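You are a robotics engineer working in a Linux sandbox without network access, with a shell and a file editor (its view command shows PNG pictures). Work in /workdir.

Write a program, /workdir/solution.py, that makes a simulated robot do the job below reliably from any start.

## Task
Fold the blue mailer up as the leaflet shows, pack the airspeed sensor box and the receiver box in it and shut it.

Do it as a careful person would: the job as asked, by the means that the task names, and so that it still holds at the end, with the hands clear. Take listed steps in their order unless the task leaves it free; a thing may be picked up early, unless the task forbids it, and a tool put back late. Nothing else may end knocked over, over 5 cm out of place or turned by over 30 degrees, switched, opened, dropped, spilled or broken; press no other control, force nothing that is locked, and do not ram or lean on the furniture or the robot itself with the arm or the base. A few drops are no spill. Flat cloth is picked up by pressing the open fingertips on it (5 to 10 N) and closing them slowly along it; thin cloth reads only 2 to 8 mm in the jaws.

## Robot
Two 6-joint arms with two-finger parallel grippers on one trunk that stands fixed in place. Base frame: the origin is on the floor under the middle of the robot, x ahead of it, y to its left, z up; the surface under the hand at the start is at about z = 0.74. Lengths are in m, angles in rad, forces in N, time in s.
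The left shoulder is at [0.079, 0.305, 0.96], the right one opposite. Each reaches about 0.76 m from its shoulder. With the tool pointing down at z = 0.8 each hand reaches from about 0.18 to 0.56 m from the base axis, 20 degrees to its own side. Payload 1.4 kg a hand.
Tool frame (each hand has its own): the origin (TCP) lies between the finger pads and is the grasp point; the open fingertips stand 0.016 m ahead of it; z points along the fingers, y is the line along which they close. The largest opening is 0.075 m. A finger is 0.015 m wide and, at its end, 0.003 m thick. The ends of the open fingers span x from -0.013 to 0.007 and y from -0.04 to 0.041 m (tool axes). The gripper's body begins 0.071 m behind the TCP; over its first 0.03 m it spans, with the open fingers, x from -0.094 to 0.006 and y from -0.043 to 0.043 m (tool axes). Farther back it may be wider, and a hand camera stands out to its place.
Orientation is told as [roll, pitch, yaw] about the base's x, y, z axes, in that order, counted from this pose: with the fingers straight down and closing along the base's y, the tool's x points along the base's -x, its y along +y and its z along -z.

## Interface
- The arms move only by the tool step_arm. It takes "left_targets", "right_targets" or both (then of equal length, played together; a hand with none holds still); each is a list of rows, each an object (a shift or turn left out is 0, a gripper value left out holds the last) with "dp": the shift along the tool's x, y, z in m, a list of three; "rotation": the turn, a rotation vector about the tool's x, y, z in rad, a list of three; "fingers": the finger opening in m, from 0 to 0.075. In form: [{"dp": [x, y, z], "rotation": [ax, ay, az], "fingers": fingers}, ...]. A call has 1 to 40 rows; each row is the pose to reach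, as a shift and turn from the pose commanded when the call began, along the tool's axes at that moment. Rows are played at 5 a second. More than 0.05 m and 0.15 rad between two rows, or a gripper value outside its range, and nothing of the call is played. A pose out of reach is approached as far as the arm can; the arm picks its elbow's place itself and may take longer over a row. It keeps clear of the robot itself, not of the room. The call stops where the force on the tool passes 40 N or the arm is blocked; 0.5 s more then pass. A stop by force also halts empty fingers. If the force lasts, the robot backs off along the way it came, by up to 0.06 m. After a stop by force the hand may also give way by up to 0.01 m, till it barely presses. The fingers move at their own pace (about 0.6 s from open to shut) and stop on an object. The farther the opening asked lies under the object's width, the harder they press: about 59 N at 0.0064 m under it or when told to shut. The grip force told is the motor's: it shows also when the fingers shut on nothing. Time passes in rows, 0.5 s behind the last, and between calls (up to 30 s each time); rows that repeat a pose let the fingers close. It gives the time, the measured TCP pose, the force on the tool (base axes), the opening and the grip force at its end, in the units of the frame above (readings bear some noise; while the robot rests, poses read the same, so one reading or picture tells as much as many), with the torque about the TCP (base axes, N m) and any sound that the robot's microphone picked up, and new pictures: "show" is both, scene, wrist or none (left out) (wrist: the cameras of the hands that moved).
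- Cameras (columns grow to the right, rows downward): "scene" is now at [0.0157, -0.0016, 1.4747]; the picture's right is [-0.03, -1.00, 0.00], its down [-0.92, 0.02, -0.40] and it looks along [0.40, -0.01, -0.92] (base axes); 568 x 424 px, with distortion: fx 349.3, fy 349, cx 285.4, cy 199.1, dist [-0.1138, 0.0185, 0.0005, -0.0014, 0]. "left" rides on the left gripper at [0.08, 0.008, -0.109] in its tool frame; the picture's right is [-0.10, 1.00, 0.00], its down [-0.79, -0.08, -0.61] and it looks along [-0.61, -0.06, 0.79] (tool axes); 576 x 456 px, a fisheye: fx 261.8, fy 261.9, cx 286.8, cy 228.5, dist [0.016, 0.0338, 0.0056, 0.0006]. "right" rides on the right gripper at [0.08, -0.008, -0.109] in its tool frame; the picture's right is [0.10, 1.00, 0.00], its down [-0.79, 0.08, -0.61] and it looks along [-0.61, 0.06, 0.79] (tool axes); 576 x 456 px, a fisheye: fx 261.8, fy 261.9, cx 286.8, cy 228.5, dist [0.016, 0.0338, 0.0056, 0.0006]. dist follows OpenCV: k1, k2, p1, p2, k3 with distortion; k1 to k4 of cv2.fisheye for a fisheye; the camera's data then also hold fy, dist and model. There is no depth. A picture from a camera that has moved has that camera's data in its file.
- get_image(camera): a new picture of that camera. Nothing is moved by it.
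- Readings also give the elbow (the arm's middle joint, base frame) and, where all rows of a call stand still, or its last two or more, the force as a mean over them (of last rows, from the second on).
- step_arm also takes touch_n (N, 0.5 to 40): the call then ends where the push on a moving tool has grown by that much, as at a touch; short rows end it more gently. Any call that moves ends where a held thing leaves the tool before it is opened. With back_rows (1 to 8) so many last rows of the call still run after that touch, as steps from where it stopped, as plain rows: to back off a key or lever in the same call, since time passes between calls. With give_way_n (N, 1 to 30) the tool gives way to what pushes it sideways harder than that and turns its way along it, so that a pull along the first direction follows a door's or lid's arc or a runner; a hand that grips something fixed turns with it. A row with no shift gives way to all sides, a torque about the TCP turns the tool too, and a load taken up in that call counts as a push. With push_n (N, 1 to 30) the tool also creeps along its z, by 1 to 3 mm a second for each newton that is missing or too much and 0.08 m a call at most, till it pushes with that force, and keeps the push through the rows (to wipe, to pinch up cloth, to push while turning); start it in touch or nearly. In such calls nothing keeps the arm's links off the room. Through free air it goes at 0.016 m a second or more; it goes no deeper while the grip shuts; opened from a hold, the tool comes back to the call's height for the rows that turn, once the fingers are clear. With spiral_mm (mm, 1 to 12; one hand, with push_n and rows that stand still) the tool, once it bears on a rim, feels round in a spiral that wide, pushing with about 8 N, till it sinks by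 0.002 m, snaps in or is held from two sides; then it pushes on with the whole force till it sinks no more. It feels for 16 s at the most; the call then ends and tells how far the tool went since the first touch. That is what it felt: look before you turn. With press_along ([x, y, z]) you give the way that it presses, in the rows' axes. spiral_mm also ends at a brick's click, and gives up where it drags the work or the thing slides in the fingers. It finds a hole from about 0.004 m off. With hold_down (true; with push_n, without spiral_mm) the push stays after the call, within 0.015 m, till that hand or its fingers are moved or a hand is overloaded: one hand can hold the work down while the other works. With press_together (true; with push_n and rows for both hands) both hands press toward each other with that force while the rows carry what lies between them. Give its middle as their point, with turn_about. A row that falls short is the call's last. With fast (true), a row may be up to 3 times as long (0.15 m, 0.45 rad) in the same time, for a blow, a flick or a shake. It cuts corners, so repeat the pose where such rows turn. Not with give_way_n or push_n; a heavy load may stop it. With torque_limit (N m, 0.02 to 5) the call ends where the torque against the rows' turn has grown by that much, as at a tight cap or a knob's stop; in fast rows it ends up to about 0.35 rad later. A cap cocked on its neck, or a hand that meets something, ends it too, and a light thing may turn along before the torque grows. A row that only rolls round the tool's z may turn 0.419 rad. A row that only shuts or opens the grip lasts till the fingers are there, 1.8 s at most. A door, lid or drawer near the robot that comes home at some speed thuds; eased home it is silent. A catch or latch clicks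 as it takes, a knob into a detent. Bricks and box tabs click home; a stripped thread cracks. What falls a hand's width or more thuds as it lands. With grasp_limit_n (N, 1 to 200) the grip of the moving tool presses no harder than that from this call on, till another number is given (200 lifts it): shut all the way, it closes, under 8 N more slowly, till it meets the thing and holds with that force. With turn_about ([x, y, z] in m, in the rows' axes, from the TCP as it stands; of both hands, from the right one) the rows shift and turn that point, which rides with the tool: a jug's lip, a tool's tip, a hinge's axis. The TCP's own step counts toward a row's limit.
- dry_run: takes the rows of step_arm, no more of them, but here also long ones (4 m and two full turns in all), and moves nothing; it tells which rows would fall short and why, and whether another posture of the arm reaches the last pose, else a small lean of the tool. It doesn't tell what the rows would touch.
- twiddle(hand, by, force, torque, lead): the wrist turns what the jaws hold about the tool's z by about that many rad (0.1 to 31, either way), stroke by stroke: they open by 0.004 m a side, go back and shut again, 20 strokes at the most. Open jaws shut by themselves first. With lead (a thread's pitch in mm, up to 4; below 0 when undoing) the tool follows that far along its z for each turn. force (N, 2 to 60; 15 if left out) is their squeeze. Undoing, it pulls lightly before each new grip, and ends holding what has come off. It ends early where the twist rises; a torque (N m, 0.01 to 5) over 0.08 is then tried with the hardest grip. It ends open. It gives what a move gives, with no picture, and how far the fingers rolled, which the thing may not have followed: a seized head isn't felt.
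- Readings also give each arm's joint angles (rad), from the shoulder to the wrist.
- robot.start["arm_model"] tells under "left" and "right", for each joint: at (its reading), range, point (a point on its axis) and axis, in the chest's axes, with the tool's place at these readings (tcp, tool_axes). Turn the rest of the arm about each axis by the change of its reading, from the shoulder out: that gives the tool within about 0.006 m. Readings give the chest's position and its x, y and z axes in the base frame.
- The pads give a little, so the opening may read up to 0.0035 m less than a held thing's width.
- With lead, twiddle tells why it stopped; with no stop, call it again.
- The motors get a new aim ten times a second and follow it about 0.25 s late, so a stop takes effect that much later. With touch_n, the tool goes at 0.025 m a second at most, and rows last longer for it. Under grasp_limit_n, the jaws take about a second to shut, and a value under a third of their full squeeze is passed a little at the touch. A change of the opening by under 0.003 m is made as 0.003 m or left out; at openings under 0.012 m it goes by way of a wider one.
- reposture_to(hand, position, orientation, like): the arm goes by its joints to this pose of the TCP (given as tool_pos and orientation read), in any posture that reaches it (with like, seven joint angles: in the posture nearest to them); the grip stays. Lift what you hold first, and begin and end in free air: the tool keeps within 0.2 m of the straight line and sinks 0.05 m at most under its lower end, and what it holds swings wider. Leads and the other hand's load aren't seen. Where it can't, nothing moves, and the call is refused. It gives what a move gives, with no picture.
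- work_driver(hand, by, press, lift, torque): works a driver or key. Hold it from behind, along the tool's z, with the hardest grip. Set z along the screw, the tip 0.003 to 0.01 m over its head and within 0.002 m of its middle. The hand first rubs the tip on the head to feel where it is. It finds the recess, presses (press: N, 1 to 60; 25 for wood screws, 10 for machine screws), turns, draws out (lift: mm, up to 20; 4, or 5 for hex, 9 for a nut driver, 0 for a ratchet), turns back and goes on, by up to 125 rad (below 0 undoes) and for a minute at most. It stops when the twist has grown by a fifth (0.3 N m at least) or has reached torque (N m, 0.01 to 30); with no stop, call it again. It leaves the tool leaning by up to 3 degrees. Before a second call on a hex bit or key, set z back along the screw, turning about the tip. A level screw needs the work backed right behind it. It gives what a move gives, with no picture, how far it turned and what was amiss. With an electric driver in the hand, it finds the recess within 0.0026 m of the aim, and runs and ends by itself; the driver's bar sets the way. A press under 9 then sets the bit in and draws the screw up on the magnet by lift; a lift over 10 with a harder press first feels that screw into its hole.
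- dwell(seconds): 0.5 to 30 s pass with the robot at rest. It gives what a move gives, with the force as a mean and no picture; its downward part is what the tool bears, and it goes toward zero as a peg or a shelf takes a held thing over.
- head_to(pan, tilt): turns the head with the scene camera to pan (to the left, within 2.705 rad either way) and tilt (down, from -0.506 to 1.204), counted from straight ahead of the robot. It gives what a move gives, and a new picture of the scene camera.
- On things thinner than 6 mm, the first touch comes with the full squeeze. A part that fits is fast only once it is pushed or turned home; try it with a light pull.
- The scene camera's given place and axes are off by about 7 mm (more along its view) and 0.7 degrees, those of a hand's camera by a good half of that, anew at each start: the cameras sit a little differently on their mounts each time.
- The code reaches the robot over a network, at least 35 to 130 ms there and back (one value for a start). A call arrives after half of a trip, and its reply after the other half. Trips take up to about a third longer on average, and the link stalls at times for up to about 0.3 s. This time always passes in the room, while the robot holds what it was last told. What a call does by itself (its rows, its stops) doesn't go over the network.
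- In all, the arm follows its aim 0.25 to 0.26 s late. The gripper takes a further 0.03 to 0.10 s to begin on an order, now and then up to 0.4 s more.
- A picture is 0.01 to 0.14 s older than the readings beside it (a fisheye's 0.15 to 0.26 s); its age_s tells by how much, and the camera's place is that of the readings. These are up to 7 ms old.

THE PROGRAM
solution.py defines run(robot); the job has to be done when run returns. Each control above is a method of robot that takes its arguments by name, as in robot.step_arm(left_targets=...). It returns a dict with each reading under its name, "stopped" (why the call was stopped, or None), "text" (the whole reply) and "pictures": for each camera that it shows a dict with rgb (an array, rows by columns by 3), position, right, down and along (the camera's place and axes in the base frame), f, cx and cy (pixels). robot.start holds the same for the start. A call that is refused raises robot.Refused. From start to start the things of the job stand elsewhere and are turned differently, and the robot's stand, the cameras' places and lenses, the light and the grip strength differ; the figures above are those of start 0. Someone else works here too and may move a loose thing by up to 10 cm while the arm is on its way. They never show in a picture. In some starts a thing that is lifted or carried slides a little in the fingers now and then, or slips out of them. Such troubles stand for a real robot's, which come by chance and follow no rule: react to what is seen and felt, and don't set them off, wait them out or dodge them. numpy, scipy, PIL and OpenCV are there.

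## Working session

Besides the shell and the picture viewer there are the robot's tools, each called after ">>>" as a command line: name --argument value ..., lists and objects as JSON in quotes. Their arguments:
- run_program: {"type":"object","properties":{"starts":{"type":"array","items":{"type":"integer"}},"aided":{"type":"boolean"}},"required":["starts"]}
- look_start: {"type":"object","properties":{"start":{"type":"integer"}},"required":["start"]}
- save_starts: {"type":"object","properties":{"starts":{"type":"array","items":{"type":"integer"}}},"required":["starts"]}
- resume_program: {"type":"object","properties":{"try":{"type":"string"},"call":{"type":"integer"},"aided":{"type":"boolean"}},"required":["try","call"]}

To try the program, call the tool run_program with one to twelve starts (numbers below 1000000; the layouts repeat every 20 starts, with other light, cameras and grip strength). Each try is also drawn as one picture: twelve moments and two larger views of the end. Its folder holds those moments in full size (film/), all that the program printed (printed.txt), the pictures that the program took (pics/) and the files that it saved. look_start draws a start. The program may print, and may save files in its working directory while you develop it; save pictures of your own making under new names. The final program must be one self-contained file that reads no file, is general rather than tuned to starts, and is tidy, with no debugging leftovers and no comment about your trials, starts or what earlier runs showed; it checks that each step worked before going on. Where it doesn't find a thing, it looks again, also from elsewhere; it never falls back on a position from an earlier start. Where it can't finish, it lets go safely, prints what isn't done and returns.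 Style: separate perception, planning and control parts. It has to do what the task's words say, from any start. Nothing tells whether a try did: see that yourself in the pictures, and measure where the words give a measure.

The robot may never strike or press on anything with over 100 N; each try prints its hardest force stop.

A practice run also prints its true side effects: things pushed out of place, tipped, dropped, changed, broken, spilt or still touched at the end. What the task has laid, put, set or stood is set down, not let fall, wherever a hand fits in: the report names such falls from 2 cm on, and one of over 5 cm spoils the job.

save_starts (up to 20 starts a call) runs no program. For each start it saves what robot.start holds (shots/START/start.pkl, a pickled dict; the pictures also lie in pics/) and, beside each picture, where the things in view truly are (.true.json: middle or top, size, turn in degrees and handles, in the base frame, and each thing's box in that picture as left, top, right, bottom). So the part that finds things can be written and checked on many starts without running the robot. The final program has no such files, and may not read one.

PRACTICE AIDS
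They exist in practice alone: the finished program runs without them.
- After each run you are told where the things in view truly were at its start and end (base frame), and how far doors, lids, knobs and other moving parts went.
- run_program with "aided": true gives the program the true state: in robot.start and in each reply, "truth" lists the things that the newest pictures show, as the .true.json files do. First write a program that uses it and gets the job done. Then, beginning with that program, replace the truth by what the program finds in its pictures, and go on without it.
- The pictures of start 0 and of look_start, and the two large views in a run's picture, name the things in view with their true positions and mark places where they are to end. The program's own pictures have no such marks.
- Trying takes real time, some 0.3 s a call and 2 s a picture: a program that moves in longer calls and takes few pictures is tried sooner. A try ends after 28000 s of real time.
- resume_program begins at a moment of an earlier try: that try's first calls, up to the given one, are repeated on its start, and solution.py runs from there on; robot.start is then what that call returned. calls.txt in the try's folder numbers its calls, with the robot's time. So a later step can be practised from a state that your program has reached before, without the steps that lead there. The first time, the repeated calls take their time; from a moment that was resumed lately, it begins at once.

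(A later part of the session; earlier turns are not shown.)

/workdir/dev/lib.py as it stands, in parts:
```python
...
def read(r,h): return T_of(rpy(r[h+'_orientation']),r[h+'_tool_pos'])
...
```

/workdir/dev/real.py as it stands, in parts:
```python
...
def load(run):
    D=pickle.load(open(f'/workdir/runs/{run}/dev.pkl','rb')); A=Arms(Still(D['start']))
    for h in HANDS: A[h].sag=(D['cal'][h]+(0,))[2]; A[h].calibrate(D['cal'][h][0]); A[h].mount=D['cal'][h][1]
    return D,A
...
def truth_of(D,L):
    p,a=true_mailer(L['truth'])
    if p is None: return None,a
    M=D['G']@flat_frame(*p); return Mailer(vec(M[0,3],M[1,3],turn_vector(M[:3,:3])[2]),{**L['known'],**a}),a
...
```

```bash
cd /workdir; sed -n 1,370p src/p6_job.py
```

```text
# ----------------------------------------------------------------------------------------
# The job: moves that the steps are made of
# ----------------------------------------------------------------------------------------

def named(hand, **angles):
    """Angles or ranges by crease, with the side panels taken on that hand's side."""
    return {name if name in PANELS else f"{hand} {name.replace('_', ' ')}": value for name, value in angles.items()}


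class Bench:
    """Keeps track of the mailer and the boxes, and moves the hands among them."""

    def __init__(self, robot):
        self.arms = Arms(robot)
        self.items = [Item("airspeed sensor box", "white", vec(76, 48, 19)), Item("receiver box", "yellow", vec(64, 42, 18))]
        self.mailer = self.clear = None
        self.holder = None      # the hand that presses the mailer down, while one does
        self.grip = None        # where the wing is pinched, while it is
        self.doubts = {}        # creases that may have moved since the last look, and their ranges

    # Moving

    def placed(self, hand, aims):
        return [each.for_hand(hand).moved(self.mailer.pose) for each in aims]

    def move(self, hand, *aims, **options):
        """Plays aims that were planned in the mailer frame."""
        self.arms.play({hand: self.placed(hand, aims)}, **options)

    def lift(self, hand, height):
        here = self.arms[hand].aim
        self.arms.play({hand: [here.shifted(0, 0, 0), here.shifted(0, 0, height)]}, stride=25, rest=0)

    def withdraw(self, *hands, lookout=LOOKOUT):
        """From free air to the places that the mailer is looked at from."""
        x, y, yaw = self.mailer.place
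        stand = flat_frame(np.clip(x, 390, 450), np.clip(y, -130, 130), np.clip(yaw, -10, 10))
        goals = {hand: lookout.for_hand(hand).moved(stand) for hand in hands}
        try:
            self.arms.play({hand: [goal] for hand, goal in goals.items()}, rest=3)
        except Trouble:
            if lookout is not LOOKOUT:
                raise
            for hand, goal in goals.items():
                self.arms[hand].skip_to(goal)
        for hand in hands:
            if self.arms[hand].adrift:
                self.arms.resync(hand)

    def back_off(self, hand):
        """Lets go and draws the fingers out of wherever they are."""
        arm = self.arms[hand]
        self.grip = None
        if arm.opening - arm.aim.opening > 30:
            with suppress(Trouble):
                self.arms.play({hand: arm.aim.shifted(0, 0, GRASP_HEIGHT + CARD - arm.aim.point[2]).landing()}, stride=15)
        if arm.opening < 70:
            with suppress(Trouble):
                here = arm.aim.shifted(*arm.miss).opened(min(arm.opening + 20, 75) if arm.opening > 1 else 0)
                self.arms.play({hand: [here]}, rest=4, grasp_limit_n=200)
        if arm.aim.point[2] < 135 or arm.opening < 70:
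            for _ in range(2):
                with suppress(Trouble):
                    self.arms.play({hand: [arm.aim.backed(45)]}, stride=20, rest=0)
            with suppress(Trouble):
                self.lift(hand, max(110 - arm.aim.point[2], 0))

    def hold(self, hand, press):
        """Presses the mailer down with one hand."""
        over = press.shifted(0, 0, 60 if self.mailer["front"] < 20 else 100)
        if self.wings_in():
            self.move(hand, over.shifted(-45, 0, 10), rest=0)
        self.hover(hand, over)
        self.holder = hand
        self.move(hand, press.shifted(0, 0, 25), rest=0)
        self.move(hand, *replace(press, point=press.point + 2 * Z).landing(), rest=2)
        if abs(self.arms[hand].miss[2]) > 10:
            raise Trouble("the finger that holds the mailer has not come down in its place")

    def let_go(self, height=105):
        hand, self.holder = self.holder, None
        self.lift(hand, height)
        if self.wings_in():
            self.arms.play({hand: [self.arms[hand].aim.shifted(-45, 0, 5)]}, rest=0)

    def is_flat(self):
        return self.mailer["back"] < 15

    def wings_in(self):
        return self.mailer["left wing"] + self.mailer["right wing"] > 60

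    # Looking

    def views(self, hands=HANDS):
        return [View(self.arms, hand, self.arms.picture(hand)) for hand in hands]

    def expect(self, hand, **changes):
        """Notes where creases should now stand: the likeliest angle, the least and the most."""
        changes = named(hand, **changes)
        self.mailer = self.mailer.folded({name: angles[0] for name, angles in changes.items()})
        self.doubts.update({name: angles[1:] for name, angles in changes.items()})

    def look(self, views):
        """Updates the mailer and returns how far it is from where it was."""
        before, lift = self.mailer.place, 0.2 if self.grip is None else 2
        found, share = follow_mailer(views, self.mailer, self.doubts, lift)
        if share < 0.35:
            found, share = search_mailer(views, self.mailer, self.doubts, lift)
        if share < 0.3:
            raise Trouble("the mailer is not to be made out")
        shift = norm((found.place - before) * [1, 1, 2])
        if len(views) == 1 and shift < 6:
            found = replace(found, place=(found.place + before) / 2)
        self.mailer, self.doubts = found, {}
        return shift

    def glance(self, hand, most=30):
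        """Makes sure with one camera that the mailer is about where it was."""
        shift = self.look(self.views([hand]))
        if shift > most:
            raise Trouble("the mailer has moved")
        return shift

    def hover(self, hand, *aims):
        """Brings a hand over its work, following the mailer if that has shifted a little."""
        for _ in range(3):
            self.move(hand, *aims, rest=3)
            if self.glance(hand) < 8:
                return
            aims = aims[-1:]
        raise Trouble("the mailer does not keep its place")

    def look_round(self):
        """Views from the lookouts and from elsewhere."""
        views = []
        for lookout in OTHER_LOOKOUTS:
            with suppress(Trouble):
                self.withdraw(*HANDS, lookout=lookout)
                views += self.views()
        self.withdraw(*HANDS)
        return views + self.views()

    def take_stock(self):
        """Brings both hands clear and finds out how things stand."""
        if self.holder:
            self.withdraw(OTHER[self.holder])
            self.let_go()
        views = []
        if not self.is_flat():
            self.withdraw(*HANDS)
            with suppress(Trouble):
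                self.withdraw(*HANDS, lookout=SIDE_LOOKOUT)
                views = self.views()
        self.withdraw(*HANDS)
        views += self.views()
        try:
            self.look(views)
        except Trouble:
            self.look(self.look_round())
        lost = [item for item in self.items if not item.packed and (item.place is None or has_left(views, item))]
        if lost:
            views = self.look_round()
        for item in lost:
            if not self.sight_packed(item, views):
                with suppress(Trouble):
                    item.place = find_item(views, item, self.clear, self.mailer)

    # The boxes

    def sight(self, item, hand):
        """Finds a box that is near a hand and returns how far it is from where it was thought to be."""
        before, item.place = item.place, None
        item.place = find_item(self.views([hand]), item, TABLE.around(before, 130) & self.clear, least=0.35)
        return norm(item.place[:2] - before[:2])

    def sight_packed(self, item, views):
        item.place = find_packed(views, item, self.mailer)
        item.packed = item.place is not None
        return item.packed

    def pick(self, item):
        """Takes a box and returns the hand that holds it."""
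        hand = choose_hand(self.arms, item.place)
        if not hand:
            raise Trouble(f"the {item} is out of reach")
        arm = self.arms[hand]
        if not self.is_flat():
            self.move(hand, beside_mailer(item.place[0] - self.mailer.place[0]).opened(75), rest=0)
        self.arms.play({hand: [grasp(hand, item.place, 75).opened(75)]}, rest=3)
        if self.sight(item, hand) > 25:
            raise Trouble(f"the {item} has moved")
        jaws = grasp(hand, item.place, GRASP_HEIGHT).opened(item.size[1] + 20)
        self.arms.play({hand: [jaws.shifted(0, 0, 30), *jaws.landing()]}, rest=2)
        if arm.miss[2] > 7 or self.sight(item, hand) > 10:
            raise Trouble(f"the {item} is not between the fingers")
        self.arms.play({hand: [jaws.opened(0)]}, rest=4, grasp_limit_n=20)
        self.check_grip(hand, item)
        return hand

    def check_grip(self, hand, item):
        if min(abs(self.arms[hand].opening - item.size[1:])) > 6:
            item.place = None
            raise Trouble(f"the {item} is not in the jaws")

    def carry(self, hand, item, way):
        """Takes the held box straight up and along a way."""
        here = self.arms[hand].aim
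        item.place = None
        self.arms.play({hand: [here.shifted(0, 0, way[0].point[2] - here.point[2]), *way]}, stride=22, rest=3, holding=True)
        self.check_grip(hand, item)

    def lower(self, hand, item, jaws):
        """Lowers the held box till it rests."""
        arm, aims = self.arms[hand], jaws.pushing(0, 0, -1).landing()
        self.arms.play({hand: aims[:2]}, stride=20, rest=3, holding=True)
        if norm(arm.miss) > 20:
            raise Trouble(f"the {item} does not go down")
        if arm.miss[2] < 5:
            self.arms.play({hand: aims[2:]}, stride=20, rest=2, holding=True)
        self.check_grip(hand, item)

    def release(self, hand, clearance):
        arm = self.arms[hand]
        self.arms.play({hand: [arm.aim.shifted(0, 0, arm.miss[2]).opened(arm.opening + clearance)]}, rest=2, grasp_limit_n=200)
        self.lift(hand, 100)

    def set_down(self, hand, item, spot, way=()):
        """Carries the held box along a way to a spot on the table and leaves it there."""
        jaws = grasp(hand, spot, GRASP_HEIGHT)
        self.carry(hand, item, [*way, jaws.shifted(0, 0, 24)])
        self.lower(hand, item, jaws)
        self.release(hand, 20)
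        item.place = spot
        self.leave_box(hand)

    def leave_box(self, hand):
        if not self.is_flat():
            self.move(hand, beside_mailer(-20).opened(75), rest=0)


# ----------------------------------------------------------------------------------------
# The job: its steps and their order
# ----------------------------------------------------------------------------------------

MOST_TRIES = 4


class Job(Bench):
    """Does whatever the state of the mailer and the boxes calls for next."""

    def __init__(self, robot):
        super().__init__(robot)
        self.flat_place = self.work_place = None
        self.latched = []       # the sides whose tabs have clicked home
        self.strained = set()   # the walls that have been pulled askew by their ears
        self.tries = Counter()

    # Getting ready

    def survey(self):
        """Finds everything on the table and calibrates the arms on the flat blank."""
        views = []
        for pose in SURVEY:
            self.arms.play({hand: [pose.for_hand(hand)] for hand in HANDS}, rest=3)
            views += self.views()
        for hand in HANDS:
            fit_mount([view for view in views if view.arm is self.arms[hand]])
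        blank, share = find_blank(views)
        for arm in self.arms.arm.values():
            if share < 0.7:
                arm.calibrate(0 * arm.errors)
            arm.restate()
        if share < 0.7:
            raise Trouble("the blank is not to be made out")
        for item in self.items:
            item.place = find_item(views, item)
        self.mailer, self.clear = blank, find_clear_table(views, blank, self.items)
        self.flat_place, self.work_place = choose_places(self.clear)
        self.feel_table()

    def press_blank(self, goal):
        """Sets a fingertip of each hand on the flat blank and returns their ways to a place."""
        paths = {hand: [each.for_hand(hand) for each in dragging(self.mailer.place * flip, goal * flip, self.is_flat())]
                 for hand, flip in zip(HANDS, (vec(1, 1, 1), vec(1, -1, -1)))}
        self.arms.play({hand: [path[0].shifted(0, 0, 50)] for hand, path in paths.items()}, rest=0)
        self.arms.play({hand: path[0].pushing(0, 0, -6).landing() for hand, path in paths.items()}, rest=2)
        return paths

    def feel_table(self):
        """Takes the fingertips' height from a touch."""
        paths = self.press_blank(self.mailer.place)
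        for arm in self.arms.arm.values():
            arm.sag += np.clip(arm.miss[2] - 1.2, -5, 5)
            arm.calibrate(arm.errors)
            arm.restate()
        self.arms.play({hand: [path[0].shifted(0, 0, 70)] for hand, path in paths.items()}, rest=0)

    def set_aside(self, item):
        spot = self.better_spot(item)
        self.set_down(self.pick(item), item, spot)

    def drag_mailer(self):
        goal = self.right_place()
        self.arms.play({hand: path + [path[-1], path[-1].pushing(0, 0, -3), path[-1].shifted(0, 0, 10), path[-1].shifted(0, 0, 70)]
                        for hand, path in self.press_blank(goal).items()}, rest=0)
        self.mailer = replace(self.mailer, place=self.mailer.place + 0.85 * (goal - self.mailer.place))

    def shift_mailer(self):
        """Slides the mailer back to its place by its front wall."""
        jaws = astride_front_wall(self.mailer["front"])
        hand = HANDS[int(self.mailer.place[1] < 4 * self.mailer.place[2])]
        self.withdraw(OTHER[hand], lookout=OTHER_LOOKOUTS[-1])
        self.hover(hand, jaws.backed(75).shifted(-20, 40, 0).opened(45), jaws.backed(60).opened(45))
        self.move(hand, jaws.opened(45), stride=20)
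        self.move(hand, jaws, rest=4)
        self.mailer = replace(self.mailer, place=self.work_place)
        self.move(hand, jaws.pushing(0, 0, -0.5), stride=12, rest=3, holding=True)
        self.move(hand, jaws.opened(30), rest=3)
        self.move(hand, jaws.opened(30).backed(70), rest=0)

    # The back and front walls

    def pry(self, hand, pry):
        self.hover(hand, pry.hover().shifted(0, 0, 40), pry.hover())
        self.move(hand, *pry.touch(), rest=0)
        _, out, height = self.arms[hand].miss @ self.mailer.pose[:3, :3] * [1, SIGN[hand], 1]
        self.move(hand, *pry.lift(out, height), rest=3)

    def pry_wing(self):
        self.hold("right", HOLD_LID)
        self.pry("left", PRY_WING)
        self.expect("left", wing=(11, -3, 35))

    def take_wing(self):
        """Pinches the lid's left wing."""
        back, lid, wing = (self.mailer[name] for name in ("back", "lid", "left wing"))
        if back < 15:
            self.hover("left", scooping_wing(147, 50))
            self.move("left", *scooping_wing(144, 1, 0.5).landing(), rest=0)
            self.move("left", scooping_wing(119, 1, 0.5), stride=10)
            self.move("left", on_wing(0, 42, 119, -1, 4, 24, 12), on_wing(0, 42, 109, -1, 14, 24, 12), stride=8)
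            self.move("left", on_wing(0, 42, z=7, opening=14), on_wing(0, 42), stride=4, rest=4)
        else:
            jaws = on_wing(back, wing, opening=45, lid=lid)
            self.move("left", aim(20, 220, 130, 0, 40, 0, 45), jaws.backed(65), jaws, stride=20)
            self.move("left", jaws.opened(0), rest=4)
        if not 1.2 < self.arms["left"].opening < 4:
            raise Trouble("the wing is not in the jaws")
        self.grip = GRIP_X + self.arms["left"].miss @ self.mailer.pose[:3, 0] + 3

    def raise_back_wall(self):
        """Lifts the back wall by the wing, and slides the mailer by it to where it is folded."""
        back = self.mailer["back"]
        self.hold("right", HOLD_FLAT_FLOOR)
        self.take_wing()
        self.expect("left", back=(60, 0, 85), lid=(12, -5, 30), wing=(15, -5, 40))
        path = [angles for angles in ((10, 36), (22, 30), (34, 25), (47, 21), (60, 17)) if angles[0] > back] + [(72, 15)]
        self.move("left", *(carrying_wing(self.grip, *angles) for angles in path), holding=True)
        self.move("left", carrying_wing(self.grip, 72, 15, 0), holding=True)
        self.let_go(80)
        goal = carrying_wing(self.grip, 72, 15, 0).shifted(16, 0, -4).pushing(1, 0, 0)
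        self.arms.play({"left": [self.arms["left"].aim.pushing(0, 0, -1), goal.moved(flat_frame(*self.work_place + [8, 0, -4]))]},
                       stride=15, rest=2, holding=True)
        self.mailer = Mailer(self.work_place + [12, 0, 0], self.mailer.angles)

    def tilt_floor(self):
        """Bends the front wall's crease by raising the floor while that wall is held on the table."""
        grip = self.grip
```

```bash
cd /workdir; sed -n 371,740p src/p6_job.py; cat dev/tail.py
```

```text
        self.hold("right", HOLD_FRONT_WALL)
        self.move("left", *(tilting(grip, *angles) for angles in (
            (0, 68, 15), (15, 62, 14), (30, 55, 12), (45, 45, 11), (60, 35, 10), (78, 22, 8))), holding=True)
        self.move("left", *(tilting(grip, *angles) for angles in ((60, 35, 10), (45, 45, 11), (34, 50, 12))), holding=True)
        self.let_go(70)
        self.move("left", tilting(grip, 17, 58, 14), tilting(grip, 0, 64, 15).shifted(4, 0, -3), holding=True)
        self.expect("left", front=(34, 0, 50), back=(58, 45, 80), lid=(6, -5, 20))

    def fold_back_wall(self):
        self.raise_back_wall()
        if self.mailer["front"] < 20:
            self.tilt_floor()
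        self.withdraw("right")
        self.glance("right", most=45)
        grip = self.grip
        self.hold("right", HOLD_SIDE_FLAP)
        path = ((70, 14, 0), (82, 12, 2), (95, 7, 5), (108, 2, 5), (120, -3, 5), (132, -5, 5))
        ways = [self.mailer.pose[:3, :3] @ turn(-back * Y) @ Z for back, _, _ in path]
        self.arms.track("left", self.placed("left", [carrying_wing(grip, back, wing, 1, down) for back, wing, down in path]),
                        3, [np.outer(way, way) for way in ways], holding=True)
        self.move("left", carrying_wing(grip, 143, -5, 1, 10), holding=True)
        self.arms.wait(30)
        last = carrying_wing(grip, 88, -3, 0)
        self.move("left", carrying_wing(grip, 122, -5, 0.5), carrying_wing(grip, 104, -5, 0.2), last, holding=True)
        self.move("left", last.opened(50), rest=3)
        self.grip = None
        self.move("left", last.opened(50).backed(45), aim(20, 200, 130, 0, 40, 0, 50), rest=0)
        self.expect("left", back=(84, 30, 95), lid=(0, -10, 45), wing=(2, -10, 25), front=(self.mailer["front"], 0, 90))

    def fold_front_wall(self, hand="right"):
        self.hold(OTHER[hand], HOLD_FLOOR_BACK)
        self.glance(hand, most=12)
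        front = self.mailer["front"]
        start = at_front_edge(front, 18, gap=12)
        self.move(hand, aim(-110, 100, 100, 90, -10, 15), start.shifted(0, 0, 40), start)
        self.arms.track(hand, self.placed(hand, [
            at_front_edge(front, 18), *(at_front_edge(angle, depth) for angle, depth in ((50, 15), (68, 12)) if angle > front + 5),
            on_front_wall(80, pitch=40), *map(on_front_wall, (92, 104, 116, 128, 138)), on_front_wall(142, 2.5)]), 4)
        self.arms.wait(30)
        self.move(hand, on_front_wall(120, 0.4), on_front_wall(95, 0.2), on_front_wall(70, 0))
        self.lift(hand, 60)
        self.expect(hand, front=(84, 0, 95), back=(self.mailer["back"], 55, 95))

    # The sides

    def fold_ears(self, hand):
        self.hold(OTHER[hand], HOLD_FLOOR)
        self.glance(hand, most=12)
        self.move(hand, BESIDE_EARS, rest=0)
        for wall in self.open_ears(hand):
            fold, leave = folding_ear(wall, self.mailer[wall])
            self.move(hand, *fold[:3], rest=2)
            self.move(hand, *fold[3:6], stride=12, rest=0)
            self.move(hand, *fold[6:], stride=12)
            self.arms.wait(25)
            self.move(hand, *leave, stride=20)
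            self.expect(hand, **{wall: (75, 50, 95), wall + "_ear": (96, -10, 120)})
            self.strained.add(wall)
        self.move(hand, BESIDE_EARS, rest=0)

    def straighten_walls(self, hand):
        self.hold(OTHER[hand], HOLD_FLOOR)
        self.glance(hand, most=12)
        self.move(hand, BESIDE_EARS, rest=0)
        for wall in self.leaning_walls():
            self.move(hand, *straightening(wall), stride=20)
            self.expect(hand, **{wall: (84, 50, 95)})
            self.strained.discard(wall)
        self.move(hand, BESIDE_EARS, rest=0)

    def fold_side(self, hand):
        """Raises a side's outer wall, rolls its inner wall over the ears and presses its tabs home."""
        self.hold(OTHER[hand], HOLD_FLOOR)
        self.glance(hand, most=12)
        for _ in range(3):
            if self.mailer[hand + " outer"] < 15 and self.bend(hand) < 8:
                self.pry(hand, PRY_SIDE)
                self.expect(hand, inner=(15, -3, 45), top=(2, 0, 6))
                self.glance(hand)
        self.arms.play({self.holder: [self.arms[self.holder].aim.pushing(0, 0, -13)]}, rest=0)
        stands = self.mailer[hand + " outer"] > 84
        if not stands:
            self.roll_side(hand)
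        if self.latch_side(hand) or stands:
            self.latched.append(hand)
            self.mailer = self.mailer.folded(named(hand, top=80, inner=99, back_ear=90, front_ear=90))
            self.expect(hand, outer=(90, 40, 95))
        else:
            self.expect(hand, outer=(48, -3, 95), top=(50, 0, 85), inner=(64, -3, 110))
        if len(self.latched) < 2:
            self.expect(hand, front=(88, 60, 95), back=(88, 60, 95))
        else:
            self.mailer = self.mailer.folded(dict(front=89.5, back=89.5))

    def roll_side(self, hand):
        outer, bend = self.mailer[hand + " outer"], self.bend(hand)
        if outer < 15:
            self.move(hand, scooping_side(240, 45), scooping_side(238, 8))
            self.move(hand, scooping_side(234, 1, 2), scooping_side(214, 1, 2), scooping_side(207, 10), under_side(20, 6, 18), stride=12)
            self.move(hand, *raising_side(20), stride=20)
        elif bend < 70:
            start = under_side(outer, 8, bend - 8)
            self.move(hand, start.shifted(0, 45, 30), start.shifted(0, 30, -5), start, *raising_side(outer), stride=20)
        else:
            start = round_side(outer, 18, bend - 18, 38)
            wide = start.shifted(0, 0, 10).opened(min(start.opening + 22, 75))
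            self.move(hand, wide.backed(70), wide, start, round_side((outer + 87) / 2, 18, bend - 18, 38), stride=20)
        for step in rolling_side(bend - 15):
            self.move(hand, step, stride=20, rest=0)
        self.move(hand, astride_side(30, 26, 83, 3), astride_side(17, 28, 82, 3), stride=10, rest=2)

    def latch_side(self, hand):
        """Squeezes a rolled side and pushes it down; tells whether its tabs clicked."""
        arm, clicks = self.arms[hand], self.arms.clicks
        astride = arm.aim.point[2] < 63
        self.arms.play({self.holder: [self.arms[self.holder].aim.shifted(0, 0, 7), *self.placed(self.holder, [OVER_FLOOR])],
                        hand: self.placed(hand, [astride_side(17, 40, 88, 3)]) if astride else [arm.aim]})
        if not astride:
            self.move(hand, astride_side(95, 40, 84), astride_side(17, 40, 84), stride=20)
        for pinch in (30, 200, 200):
            self.move(hand, astride_side(17, 0, 88), rest=9, grasp_limit_n=pinch)
            if arm.opening < 10.5:
                break
            self.move(hand, astride_side(14, 24, 84, 2), rest=3)
        for pinch in (5, 8, 6, 10):
            self.move(hand, astride_side(17, 14), astride_side(36, 14), stride=8, rest=2, grasp_limit_n=200)
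            self.move(hand, astride_side(36, 0), rest=6)
            self.move(hand, astride_side(36, 0), rest=3, grasp_limit_n=pinch)
            height = 36
            for down in range(2 * pinch - 2, 2 * pinch + 14, 3):
                self.move(hand, astride_side(height, 0, down=down), rest=2)
                height += arm.miss[2]
                if self.arms.clicks > clicks or height < 9:
                    break
            self.move(hand, astride_side(max(height, 9), 0), rest=1)
            if self.arms.clicks > clicks:
                break
        if self.arms.clicks == clicks:
            self.move(self.holder, *HOLD_FLOOR.landing()[-2:])
        self.move(hand, astride_side(arm.aim.point[2], 30), rest=3, grasp_limit_n=200)
        self.move(hand, astride_side(95, 30))
        return self.arms.clicks > clicks

    # Packing and shutting

    def fold_wing(self, hand):
        self.hold(OTHER[hand], HOLD_FLOOR_FRONT)
        self.glance(hand, most=12)
        near, rub, fold, leave = folding_wing(self.mailer[hand + " wing"])
        self.move(hand, *near)
        self.arms.track(hand, self.placed(hand, rub), 4, np.outer(X, X))
        self.move(hand, *fold)
        self.arms.wait(15)
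        self.move(hand, *leave, rest=0)
        self.expect(hand, wing=(98, -5, 125), lid=(-2, -20, 20))

    def pack(self, item):
        """Sets a box in the mailer; if that is not where it was, the box goes back on the table."""
        if item.place is None:
            raise Trouble(f"the {item} is not to be seen")
        passage, (entry, over, jaws) = beside_mailer(item.place[0] - self.mailer.place[0]), packing()
        side = hand = self.pick(item)
        for other in self.items:
            if other.packed:
                side = HANDS[int(apply(inv(self.mailer.pose), [*other.place[:2], 0])[1] > 0)]
        origin, way = item.place, self.placed(hand, [passage, entry])
        self.carry(hand, item, way)
        try:
            self.glance(hand)
            way += self.placed(side, over)
            self.carry(hand, item, way[2:])
            self.glance(hand, most=10)
            self.lower(hand, item, *self.placed(side, [jaws]))
            self.glance(hand, most=10)
        except Trouble:
            spot = self.free_spot(replace(item, place=origin), [fetch_zone(self.mailer.place) | fetch_zone(self.work_place)])
            self.set_down(hand, item, origin if spot is None else spot, way[::-1])
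            raise
        self.release(hand, 8)
        self.sight_packed(item, self.views([hand]))
        self.arms.play({hand: [self.arms[hand].aim.shifted(-70, 0, 15)]}, rest=0)

    def fold_tuck(self):
        hand, tuck = self.lid_hand(), self.mailer["tuck"]
        jaws = on_tuck(tuck, self.mailer["lid"], 40)
        self.move(hand, aim(0, 170, 260, 90, 0, 45, 40), jaws.backed(60), jaws)
        self.move(hand, jaws.opened(0), rest=4)
        self.move(hand, *(on_tuck(angle, lid, down=4) for angle, lid in ((20, 2), (45, 5), (65, 8), (82, 9)) if angle > tuck))
        self.arms.wait(10)
        self.move(hand, on_tuck(50, 4, down=1))
        self.move(hand, on_tuck(50, 4, 40), rest=3)
        self.move(hand, on_tuck(50, 4, 40).backed(70), rest=0)
        self.expect(hand, tuck=(40, -5, 80), lid=(0, -15, 20))

    def shut_lid(self):
        hand, lid = self.lid_hand(), self.mailer["lid"]
        self.hold(OTHER[hand], HOLD_FRONT_EDGE)
        near, bend = bending_tuck(lid, self.mailer["tuck"])
        self.move(hand, *near)
        self.move(hand, *bend, stride=12, rest=1)
        if self.arms[hand].miss @ (X - Z) > 6:
            raise Trouble("the finger has slipped off the tuck flap")
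        self.holder, leave = None, [HOLD_FRONT_EDGE.shifted(0, 0, 4), HOLD_FRONT_EDGE.shifted(-30, 60, 25)]
        self.arms.play({hand: self.placed(hand, shutting(lid)), OTHER[hand]: self.placed(OTHER[hand], leave)}, rest=3)
        self.leave_lid(hand)

    def press_lid(self):
        hand = self.lid_hand()
        self.hover(hand, on_lid(self.mailer["lid"], 10, 60, gap=70))
        self.move(hand, on_lid(self.mailer["lid"], 10, 60, gap=8))
        self.move(hand, *PRESS_LID, PRESS_LID[-1].pushing(0, 0, -10), stride=8, rest=3)
        self.leave_lid(hand)

    def leave_lid(self, hand):
        if norm(self.arms[hand].miss) > 25:
            raise Trouble("the lid does not go down")
        self.move(hand, on_lid(90, 10, 60), on_lid(90, 10, 60, gap=60), rest=0)
        self.expect(hand, lid=(91, -8, 95), tuck=(88, 20, 110))

    def lid_hand(self):
        return HANDS[int(self.mailer.place[1] < 0)]

    # How things stand

    def right_place(self):
        """Where the next step needs the mailer."""
        if self.mailer["back"] < 62:
            return self.flat_place if self.is_flat() else self.flat_place + [35, 0, 0]
        item = next((item for item in self.items if not item.packed), None)
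        if item and item.place is not None and self.wings_in() and (hand := choose_hand(self.arms, item.place)):
            room = room_to_grasp(hand, item, self.work_place)
            if min(room, room_to_grasp(hand, item, self.mailer.place)) < 0:
                return self.work_place - np.clip(35 - room, 0, 110) * SIGN[hand] * Y
        return self.work_place

    def is_in_place(self):
        return (abs(self.mailer.place - self.right_place()) < ((9, 15, 4) if self.is_flat() else (14, 25, 7))).all()

    def is_handy(self, item):
        """Whether a box can be fetched with room to spare once the mailer is folded."""
        hand = choose_hand(self.arms, item.place, lean=3)
        return hand and room_to_grasp(hand, item, self.work_place) > 60

    def better_spot(self, item):
        """Where to set a box that is in the way or not handy; None if it may stay, or if there is no room."""
        if item.place is None or len(self.latched) == 2:
            return None
        needed = wanted = work_zone(self.work_place)
        if self.is_flat():
            needed = wanted = wanted | flat_zone(self.flat_place)
            if not self.is_in_place():
                needed = drag_zone(self.mailer.place, self.flat_place)
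        zones = [needed | wanted | fetch_zone(self.work_place)]
        if (TABLE.cover([item.corners(item.place, margin=-5)]) & needed).any():
            zones += [needed | wanted, needed]
        elif not (self.is_flat() and self.is_in_place()) or self.is_handy(item):
            return None
        return self.free_spot(item, zones)

    def free_spot(self, item, zones):
        """A place for a box outside the first of the zones that leaves room for it, or None."""
        others = [other.corners(other.place) for other in self.items if other.name != item.name and other.place is not None]
        clear = self.clear & ~TABLE.cover([*others, *self.mailer.faces()], 4)
        spots = (choose_spot(self.arms, item, clear, zone) for zone in zones)
        return next((spot for spot in spots if spot is not None), None)

    def open_ears(self, hand):
        flat_side = self.mailer[hand + " outer"] < 15
        return [wall for wall in ("back", "front") if flat_side and self.mailer[f"{hand} {wall} ear"] < 80]

    def leaning_walls(self):
        return [wall for wall in ("back", "front") if wall in self.strained or self.mailer[wall] < 80]

    def bend(self, hand):
        """How far a side's inner wall is turned against its outer wall."""
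        return self.mailer[hand + " top"] + self.mailer[hand + " inner"]

    def open_steps(self):
        """The steps that are still needed, in their order, each with its arguments."""
        if self.mailer is None:
            yield self.survey,
            return
        mailer = self.mailer
        self.latched = [hand for hand in self.latched if mailer[hand + " outer"] > 80]
        for item in self.items:
            if self.tries[self.title(self.set_aside, item)] < MOST_TRIES and self.better_spot(item) is not None:
                yield self.set_aside, item
        if not self.is_in_place() and mailer["lid"] < 60:
            yield self.drag_mailer if mailer["front"] < 62 else self.shift_mailer,
        if self.is_flat() and mailer["left wing"] < 7:
            yield self.pry_wing,
        if mailer["back"] < 62 or mailer["front"] < 20:
            yield self.fold_back_wall,
        if mailer["front"] < 62:
            yield self.fold_front_wall,
        for hand in HANDS[::-1]:
            if self.open_ears(hand):
                yield self.fold_ears, hand
        flat_sides = [hand for hand in HANDS if mailer[hand + " outer"] < 15]
        if self.leaning_walls() and flat_sides and self.tries[self.title(self.straighten_walls, flat_sides[0])] < 2:
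            yield self.straighten_walls, flat_sides[0]
        for hand in HANDS:
            if hand not in self.latched:
                yield self.fold_side, hand
        for hand in HANDS:
            if mailer[hand + " wing"] < 87 and not any(item.packed for item in self.items):
                yield self.fold_wing, hand
        for item in self.items:
            if not item.packed:
                yield self.pack, item
        if mailer["tuck"] < 30 and mailer["lid"] < 62:
            yield self.fold_tuck,
        if mailer["lid"] < 84:
            yield self.shut_lid if mailer["lid"] < 62 else self.press_lid,

    @staticmethod
    def title(step, *arguments):
        return " ".join([step.__name__.replace("_", " "), *(f"({each})" for each in arguments)])

    def attempt(self, step, *arguments):
        """Does a step, gets clear if it goes wrong, and looks at what came of it."""
        title = self.title(step, *arguments)
        self.tries[title] += 1
        if self.tries[title] > (2 * MOST_TRIES if step in (self.drag_mailer, self.shift_mailer) else MOST_TRIES):
            raise Trouble(f"{title} does not succeed")
        try:
            step(*arguments)
        except Trouble as trouble:
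            print(f"{title}: {trouble}")
            for hand in HANDS:
                if hand != self.holder:
                    self.back_off(hand)
            self.doubt_all()
        if self.mailer is not None:
            self.take_stock()

    def give_up(self, reason):
        for hand in HANDS:
            self.back_off(hand)
        print(f"Gave up: {reason}. Not done:", ", ".join(self.title(*step) for step in self.open_steps()))

    def doubt_all(self):
        """Any crease that is not locked may have moved."""
        if len(self.latched) < 2:
            self.doubts.update(front=(-3, 95), back=(-3, 95))
        self.doubts.update(lid=(-20, 95), tuck=(-5, 110))
        for hand in HANDS:
            self.doubts.update(named(hand, wing=(-8, 120)))
            if hand not in self.latched and self.mailer and self.mailer["front"] > 60:
                self.doubts.update(named(hand, back_ear=(-10, 120), front_ear=(-10, 120),
                                         outer=(-3, 95), top=(0, 85), inner=(-3, 110)))


def run(robot):
    job = Job(robot)
    try:
        while step := next(job.open_steps(), None):
            job.attempt(*step)
    except Exception as trouble:
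        job.give_up(trouble)

# ---------------- dev tail ----------------
import pickle,time,traceback,glob,os
np.set_printoptions(precision=1,suppress=True,linewidth=200)
NAMES={'front wall':'front','back wall':'back','lid':'lid','tuck flap':'tuck'}
for w_ in HANDS:
    for k_,v_ in (('outer wall','outer'),('wall top','top'),('inner wall','inner'),('back ear','back ear'),('front ear','front ear'),('lid wing','wing')): NAMES[w_+' '+k_]=w_+' '+v_
def ab(n): return {'front':'F','back':'B','lid':'L','tuck':'T'}.get(n) or n[0]+{'outer':'O','top':'P','inner':'I','back ear':'BE','front ear':'FE','wing':'W'}[n.split(' ',1)[1]]
def true_mailer(T):
    m=T.get('blue mailer'); P={NAMES[k[12:]]:t for k,t in T.items() if k[12:] in NAMES and k.startswith('blue mailer') and 'now' in t}; a={k:t['now'] for k,t in P.items()}
    if not m: return None,a
    A=[(0,0)];B=[m['centre'][:2]]
    for n,p in {'front':(-56.4,0),'back':(56.4,0),'left outer':(0,93.2),'right outer':(0,-93.2)}.items():
        if n in P and 'pivot' in P[n]: A.append(p); B.append(P[n]['pivot'][:2])
    A=np.array(A,float);B=1000*np.array(B); yaw=(m['yaw']+180)%180-90
    if len(A)>2:
        u=A-A.mean(0); b=B-B.mean(0); yaw=np.clip(np.degrees(np.arctan2((u[:,0]*b[:,1]-u[:,1]*b[:,0]).sum(),(u*b).sum())),yaw-.5,yaw+.5)
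    place=np.r_[B.mean(0)-turn(yaw*Z)[:2,:2]@A.mean(0),yaw]
    for n,s,kids in (('back',1,('lid','left back ear','right back ear')),('front',-1,('left front ear','right front ear'))):
        v=[apply(inv(flat_frame(*place)),1000*np.array(P[k]['pivot'])-740*Z) for k in kids if k in P and 'pivot' in P[k]]
        if n not in a and v and not m['tilt']: a[n]=float(np.degrees(np.arctan2(v[0][2]-1.3,s*v[0][0]-56.4)).round())
    return place,a
class Spy:
    def __init__(s,robot): s.robot=robot; s.start=robot.start; s.Refused=robot.Refused; s.n=0; s.truth={}; s.trace=[]; s.time=0
    def __getattr__(s,name):
        def f(**kw):
            s.n+=1; r=getattr(s.robot,name)(**kw); s.truth.update({t['name']:t for t in r.get('truth',[])}); s.time=r.get('time',s.time)
            odd=[l[:110] for l in r['text'].split('\n') if 'reach' in l or 'heard' in l and 'click, click' not in l or 'stop' in l.lower()]
            if odd: print('  !!',s.n,odd)
            s.last=r; return r
        return f
def fmt(a,keys=None): return ' '.join(f'{ab(k)}={v:.0f}' for k,v in a.items() if (k in keys if keys is not None else abs(v)>=1))
DEV=dict(G=np.eye(4),looks=[],states={},step='',known={},trace=[])
def shot(v): return dict(hand=v.arm.hand,pic={**v.picture,'rgb':cv2.imencode('.png',v.picture['rgb'])[1]},arms={a.hand:(a.reading,a.joints,a.opening) for a,_,_ in v.stance})
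_views=Bench.views
def views(s,hands=HANDS):
    spy=s.arms.robot; spy.truth={}; V=_views(s,hands)
    for v in V: v.shot=shot(v); v.truth=dict(spy.truth)
    DEV['looks'].append(dict(step=DEV['step'],n=spy.n,shots=[v.shot for v in V],truth=dict(spy.truth),prior=s.mailer and (s.mailer.place,dict(s.mailer.angles)),doubts=dict(s.doubts),items=[i.place for i in s.items],tool={h:s.arms[h].tool for h in HANDS},known=dict(DEV['known'])))
    return V
Bench.views=views
def gauged(place):
    M=DEV['G']@flat_frame(*place); return vec(M[0,3],M[1,3],turn_vector(M[:3,:3])[2])
_look=Bench.look
def look(s,V):
    doubts=dict(s.doubts); before=s.mailer.place; d=_look(s,V); spy=s.arms.robot; T={k:t for v in V for k,t in v.truth.items()}; place,ang=true_mailer(T); DEV['known'].update(ang)
    DEV['looks'][-1].update(result=(s.mailer.place,dict(s.mailer.angles)),shots=[v.shot for v in V],truth=T); note=''
    if place is not None:
        e=s.mailer.place-gauged(place); bad={k:v for k,v in ang.items() if abs(s.mailer[k]-v)>6 and k[-3:] not in ('top','ner')}
        if norm(e*[1,1,2])>6: note+=f' PLACE-ERR{e}'
        if bad: note+=' TRUE '+fmt(bad,bad)+' EST '+fmt(s.mailer.angles,bad)
    DEV['line']=f"({s.mailer.place[0]:.0f} {s.mailer.place[1]:.0f} {s.mailer.place[2]:.0f}) "+fmt({**s.mailer.angles,**ang},doubts)
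    if (note and (len(V)>1 or doubts or 'PLACE' in note)) or VERBOSE: print(f'  look {spy.n}',note)
    return d
Bench.look=look
_play=Arms.play
def play(s,paths,**k):
    _play(s,paths,**k); spy=s.robot; place,ang=true_mailer({t['name']:t for t in spy.last.get('truth',[])}); DEV['known'].update(ang)
    DEV['trace'].append(dict(step=DEV['step'],n=spy.n,time=spy.time,place=None if place is None else gauged(place),ang=ang,tilt=spy.truth.get('blue mailer',{}).get('tilt'),
        hands={h:(s[h].aim.point,s[h].miss,s[h].aim.force,s[h].opening,spy.last.get(h+'_finger_force'),s[h].aim.force-np.linalg.solve(s[h].softness,s[h].miss),s[h].tool) for h in paths},items={n:spy.truth[n] for n in ('airspeed sensor box','receiver box') if n in spy.truth}))
Arms.play=play
def run(robot):
    spy=Spy(robot); first=0
    if RESUME:
        name=RESUME[0] if isinstance(RESUME[0],str) else [n for n in RESUME if n[0].split('start')[1]==os.getcwd().split('start')[1]][0]
        name,n=RESUME if isinstance(name,str) else name
        old=pickle.load(open(f'/workdir/runs/{name}/dev.pkl','rb')); spy.start=old['start']; job=Job(spy); spy.n=n
        DEV.update(G=old['G'],states={k:v for k,v in old['states'].items() if k<=spy.n}); first,state=DEV['states'][spy.n]; thaw(job,state)
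    else: job=Job(spy)
    DEV['start']={k:v for k,v in spy.start.items() if k!='pictures'}
    try:
        for i in range(first,first+LAST):
            DEV['states'][spy.n]=(i,freeze(job)); step=HOOK(job,i-first) or next(job.open_steps(),None)
            if not step: print('DONE',spy.n,f't{spy.time:.0f}'); break
            DEV['step']=step[0].__name__+''.join(' '+getattr(a,'colour',str(a)) for a in step[1:]); n0=spy.n; DEV['line']=''
            try: job.attempt(*step)
            finally: print(f'{DEV["step"]} @{n0}',DEV['line'])
            if step[0].__name__=='survey' and job.mailer:
                place,_=true_mailer(spy.truth)
                if place is not None: DEV['G']=job.mailer.pose@inv(flat_frame(*place))
        DEV['states'][spy.n]=(i+1,freeze(job))
    except Exception as e: print('FAILED',spy.n,repr(e),'' if isinstance(e,Trouble) else traceback.format_exc()[-900:])
    finally:
        DEV['cal']={h:(job.arms[h].errors,job.arms[h].mount,job.arms[h].sag) for h in HANDS}; DEV['clear']=job.clear; pickle.dump(DEV,open('dev.pkl','wb'))
def plain(o):
    if isinstance(o,(Aim,Row,Mailer,Item)): return ('@',type(o).__name__,{k:plain(v) for k,v in vars(o).items() if k!='frames'})
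    if isinstance(o,Counter): return copy(o)
    if isinstance(o,list): return [plain(v) for v in o]
    if isinstance(o,dict): return {k:plain(v) for k,v in o.items()}
    return copy(o)
def rich(o):
    if isinstance(o,tuple) and len(o)==3 and isinstance(o[0],str) and o[0]=='@': return globals()[o[1]](**{k:rich(v) for k,v in o[2].items()})
    if isinstance(o,(Counter,set)): return copy(o)
    if isinstance(o,list): return [rich(v) for v in o]
    if isinstance(o,dict): return {k:rich(v) for k,v in o.items()}
    return o
def freeze(job): return plain({k:v for k,v in vars(job).items() if k!='arms'}),{h:plain({k:v for k,v in vars(job.arms[h]).items() if 'chain' not in k}) for h in HANDS},job.arms.clicks
def thaw(job,state):
    vars(job).update(rich(state[0])); job.arms.clicks=state[2]
    for h in HANDS: vars(job.arms[h]).update(rich(state[1][h])); job.arms[h].calibrate(job.arms[h].errors)
```

```bash
cd /workdir; cat tmp/t11.py; cat dev/real.py; cat dev/st.py; cat dev/show.py; ls runs | tail -30
```

```text
import sys; exec(open('/workdir/dev/real.py').read())
for run in sys.argv[1:]:
  for d in sorted(glob.glob(f'/workdir/runs/{run}*')):
    D=pickle.load(open(d+'/dev.pkl','rb')); o=[]
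    for L in D['looks']:
        if L['step'].startswith('pack') and 'result' in L and len(L['shots'])==1:
            m,_=truth_of(D,L)
            if m: o.append(f"{L['n']}{np.round(L['result'][0]-m.place,1)}")
    print(d[-11:],' '.join(o))
import glob,pickle,time,sys,os
for f in sorted(glob.glob('/workdir/src/p*.py')): exec(compile(open(f).read(),f,'exec'))
np.set_printoptions(precision=2,suppress=True,linewidth=200)
class Still:
    def __init__(s,st): s.start=st
def tru(r,n):
    for t in r.get('truth',[]):
        if t['name']==n: return t
def overlay(view,mailer,reach=3,extra=()):
    im=cv2.resize((255*(view.picture['rgb'][...,::-1]/255.)**0.75).astype(np.uint8),None,fx=2,fy=2,interpolation=cv2.INTER_CUBIC)
    im[cv2.resize(view.usable,None,fx=2,fy=2)<0.5,2]+=50
    p=view.expected_edges(mailer)[0]; o=view.find_edges(mailer,reach)[0]
    for (u,v),d in zip(view.project(p),o): cv2.circle(im,(int(2*u+.5),int(2*v+.5)),2,(0,255,0) if abs(d)<1.5 else (0,0,255),-1)
    for P in extra: cv2.polylines(im,[cv2.convexHull(np.int32(2*view.project(P)))],True,(255,0,255))
    return im
def survey(s,run='077'):
    st,L=pickle.load(open(f'/workdir/runs/{run}_start{s}/log.pkl','rb')); A=Arms(Still(st)); V=[]
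    for r,_ in L:
        [A[h].note(r) for h in HANDS]; V+=[View(A,h,r['pictures'][h]) for h in HANDS]
    return st,A,V
CHEAT=False;VERBOSE=False;RESUME=None;LAST=99
exec(open('/workdir/dev/tail.py').read().split('class Spy')[0])
def load(run):
    D=pickle.load(open(f'/workdir/runs/{run}/dev.pkl','rb')); A=Arms(Still(D['start']))
    for h in HANDS: A[h].sag=(D['cal'][h]+(0,))[2]; A[h].calibrate(D['cal'][h][0]); A[h].mount=D['cal'][h][1]
    return D,A
def views_of(A,L):
    V=[]
    for s in L['shots']:
        for h,(r,j,o) in s['arms'].items(): A[h].reading,A[h].joints,A[h].opening=r,j,o
        V.append(View(A,s['hand'],{**s['pic'],'rgb':cv2.imdecode(s['pic']['rgb'],1)}))
    return V
def truth_of(D,L):
    p,a=true_mailer(L['truth'])
    if p is None: return None,a
    M=D['G']@flat_frame(*p); return Mailer(vec(M[0,3],M[1,3],turn_vector(M[:3,:3])[2]),{**L['known'],**a}),a
def wire(view,mailer,scale=1,edges=True):
    im=cv2.resize((255*(view.picture['rgb'][...,::-1]/255.)**0.7).astype(np.uint8),None,fx=scale,fy=scale,interpolation=cv2.INTER_CUBIC)
    im[cv2.resize(view.usable,im.shape[1::-1])<0.5,2]+=40
    if edges:
        p=view.expected_edges(mailer)[0]; o=view.find_edges(mailer,3)[0]
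        for (u,v),d in zip(view.project(p),o): cv2.circle(im,(int(scale*u+.5),int(scale*v+.5)),1,(0,255,0) if abs(d)<1.5 else (0,0,255),-1)
    return im
def sheet(ims,cols=3,name='tmp/a.png'):
    ims=ims+[ims[0]*0]*(-len(ims)%cols); cv2.imwrite('/workdir/'+name,np.vstack([np.hstack(ims[i:i+cols]) for i in range(0,len(ims),cols)]))
# python dev/st.py 090 : estimate minus truth at every take_stock
exec(open('/workdir/dev/real.py').read()); G={}
for f in [f for p in sys.argv[1].split(',') for f in sorted(glob.glob(f'/workdir/runs/{p}*/dev.pkl'))]:
    D=pickle.load(open(f,'rb'))
    for L in D['looks']:
        if 'result' in L and len(L['shots'])>1:
            T,a=truth_of(D,L); g=G.setdefault(L['step'],{})
            if T is not None: g.setdefault('place',[]).append(L['result'][0]-T.place)
            for k in L['doubts']:
                if T is not None and k in T.angles and len(L['doubts'])<6: g.setdefault(ab(k)+'?'*(k not in a),[]).append(L['result'][1][k]-T[k])
for k,g in G.items(): print(k,np.mean(g.get('place',[0]),0).round(1),np.std(g.get('place',[0]),0).round(1),' '.join(f"{n}{np.round(v).astype(int).tolist()}".replace(', ',',') for n,v in g.items() if n!='place'))
# python dev/show.py run n1,n2 [truth|result|none] [scale] [cols]
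exec(open('/workdir/dev/real.py').read())
D,A=load(sys.argv[1]); ns=list(map(int,sys.argv[2].split(','))); mode=(sys.argv+['truth'])[3]; sc=float((sys.argv+['1','1'])[4]) if len(sys.argv)>4 else 1; ims=[]
for L in D['looks']:
    if L['n'] in ns:
        m=truth_of(D,L)[0] if mode=='truth' else Mailer(*L.get('result',L['prior']))
        for v in views_of(A,L): im=wire(v,m,sc,mode!='none'); cv2.putText(im,f"{L['n']} {v.arm.hand}",(5,20),0,.6,(0,255,255)); ims.append(im)
sheet(ims,int(sys.argv[5]) if len(sys.argv)>5 else min(3,len(ims)))
106_start38
107_start27
108_start27
108_start29
108_start36
108_start39
108_start40
108_start41
108_start42
108_start43
108_start44
108_start45
108_start46
108_start47
109_start45
110_start45
111_start45
112_start45
113_start48
113_start49
113_start50
113_start51
113_start52
113_start53
113_start54
113_start55
113_start56
113_start57
113_start58
113_start59
```

```bash
cd /workdir; cat > tmp/t12.py <<'E'
import sys; exec(open('/workdir/dev/real.py').read())
G={}
for run in sys.argv[1:]:
  for d in sorted(glob.glob(f'/workdir/runs/{run}*')):
    D=pickle.load(open(d+'/dev.pkl','rb')); k=0; last=None
    for L in D['looks']:
        if 'result' in L and len(L['shots'])==1:
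            k=k+1 if last==L['step'] else 0; last=L['step']
            m,_=truth_of(D,L)
            if m: G.setdefault((L['step'],min(k,2)),[]).append(np.r_[L['result'][0]-m.place, L['prior'][0]-m.place])
for k,v in G.items():
    v=np.array(v); print(k,len(v),'res rms',np.sqrt((v[:,:3]**2).mean(0)).round(1),'max',np.abs(v[:,:3]).max(0).round(1),'prior rms',np.sqrt((v[:,3:]**2).mean(0)).round(1),'max',np.abs(v[:,3:]).max(0).round(1))
E
python tmp/t12.py 108 113; python dev/show.py 113_start50 307,311,386 result 1 3
```

```text
('pry_wing', 0) 24 res rms [0.9 1.3 0.2] max [2.  2.4 0.3] prior rms [0.9 0.7 0.2] max [1.6 1.6 0.3]
('pry_wing', 1) 24 res rms [1.2 0.8 0.2] max [2.7 1.5 0.4] prior rms [0.9 1.3 0.2] max [2.  2.4 0.3]
('fold_back_wall', 0) 24 res rms [1.  0.8 0.2] max [2.1 2.3 0.3] prior rms [1.1 0.9 0.2] max [1.8 1.9 0.4]
('fold_back_wall', 1) 24 res rms [1.3 0.8 0.2] max [2.7 1.9 0.6] prior rms [1.1 0.9 0.2] max [2.1 2.1 0.5]
('fold_back_wall', 2) 72 res rms [1.5 2.7 0.5] max [3.5 6.7 1.2] prior rms [3.6 3.2 1. ] max [8.4 8.5 2.3]
('fold_front_wall', 0) 24 res rms [1.2 1.  0.2] max [2.4 2.  0.5] prior rms [1.4 0.8 0.2] max [2.3 1.2 0.4]
('fold_front_wall', 1) 24 res rms [1.2 0.8 0.2] max [2.3 1.8 0.3] prior rms [1.3 1.  0.2] max [2.4 2.  0.3]
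('fold_ears right', 0) 24 res rms [1.1 1.  0.2] max [2.1 1.8 0.5] prior rms [1.3 0.8 0.2] max [2.6 1.8 0.5]
('fold_ears right', 1) 24 res rms [1.2 0.8 0.2] max [2.4 1.7 0.5] prior rms [1.1 1.  0.2] max [2.1 1.8 0.5]
('fold_ears left', 0) 24 res rms [1.3 1.8 0.3] max [2.7 2.9 0.5] prior rms [1.6 1.1 0.2] max [3.  2.2 0.4]
('fold_ears left', 1) 24 res rms [1.7 1.2 0.2] max [3.2 2.3 0.5] prior rms [1.3 1.8 0.3] max [2.7 2.9 0.5]
('straighten_walls left', 0) 24 res rms [1.3 1.5 0.2] max [2.5 2.6 0.7] prior rms [1.6 0.8 0.2] max [2.7 1.8 0.6]
('straighten_walls left', 1) 24 res rms [1.9 0.9 0.2] max [3.1 1.9 0.6] prior rms [1.3 1.5 0.3] max [2.5 2.6 0.7]
('fold_side left', 0) 24 res rms [1.  1.7 0.3] max [2.1 2.7 0.6] prior rms [1.2 0.8 0.1] max [2.4 1.6 0.4]
('fold_side left', 1) 24 res rms [1.2 0.9 0.2] max [2.3 1.8 0.5] prior rms [1.  1.7 0.3] max [2.1 2.7 0.6]
('fold_side left', 2) 48 res rms [2.  0.9 0.3] max [4.3 2.1 0.6] prior rms [1.4 0.9 0.2] max [3.4 2.1 0.5]
('fold_side right', 0) 24 res rms [1.  1.4 0.3] max [1.9 2.7 0.6] prior rms [1.2 1.  0.2] max [2.2 2.2 0.5]
('fold_side right', 1) 24 res rms [1.1 0.7 0.3] max [2.  1.4 0.6] prior rms [1.  1.4 0.3] max [1.9 2.7 0.6]
('fold_side right', 2) 48 res rms [2.4 1.1 0.4] max [4.3 3.5 0.9] prior rms [1.3 0.9 0.2] max [3.  3.4 0.4]
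('fold_wing left', 0) 24 res rms [2.8 1.9 0.5] max [8.6 4.1 1.5] prior rms [1.1 1.3 0.3] max [2.3 2.4 0.7]
('fold_wing left', 1) 24 res rms [1.5 1.3 0.2] max [3.4 3.1 0.5] prior rms [2.8 1.9 0.5] max [8.6 4.2 1.5]
('fold_wing right', 0) 24 res rms [0.9 0.8 0.3] max [2.1 1.5 0.7] prior rms [1.2 0.8 0.2] max [2.  1.5 0.5]
('fold_wing right', 1) 24 res rms [0.8 1.  0.3] max [1.6 2.4 0.5] prior rms [0.9 0.8 0.3] max [2.1 1.4 0.6]
('pack white', 0) 24 res rms [1.2 1.1 0.2] max [2.7 1.9 0.5] prior rms [1.2 0.9 0.2] max [2.3 1.7 0.4]
('pack yellow', 0) 24 res rms [1.1 1.1 0.2] max [3.  2.1 0.5] prior rms [1.2 0.9 0.2] max [2.2 1.8 0.4]
('shut_lid', 0) 24 res rms [1.2 1.2 0.2] max [2.3 2.2 0.6] prior rms [1.4 1.  0.2] max [2.8 1.8 0.5]
('shift_mailer', 0) 3 res rms [1.1 1.2 0.3] max [1.3 1.6 0.5] prior rms [1.1 0.7 0.3] max [1.5 1.  0.4]
('press_lid', 0) 1 res rms [3.  2.5 0.5] max [3.  2.5 0.5] prior rms [2.  1.1 0.4] max [2.  1.1 0.4]
('press_lid', 1) 1 res rms [2.6 2.3 0.5] max [2.6 2.3 0.5] prior rms [1.8 0.9 0.4] max [1.8 0.9 0.4]
('press_lid', 2) 2 res rms [2.6 2.3 0.4] max [2.7 2.4 0.4] prior rms [1.8 1.  0.3] max [1.8 1.  0.3]
('pack white', 1) 12 res rms [0.9 1.1 0.2] max [2.2 1.5 0.6] prior rms [1.1 1.1 0.2] max [2.6 2.1 0.4]
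('pack white', 2) 15 res rms [2.8 3.  0.4] max [ 8.6 10.3  0.9] prior rms [0.9 1.1 0.2] max [1.9 1.5 0.6]
('pack yellow', 1) 12 res rms [1.  1.  0.2] max [2.8 1.7 0.5] prior rms [1.1 1.1 0.2] max [3.  1.8 0.6]
('pack yellow', 2) 12 res rms [0.8 0.9 0.2] max [1.9 2.1 0.3] prior rms [1.  1.  0.2] max [2.9 1.6 0.3]
('fold_wing left', 2) 6 res rms [5.4 1.8 0.6] max [10.   3.2  1.4] prior rms [0.8 1.  0.2] max [1.5 1.6 0.3]
```

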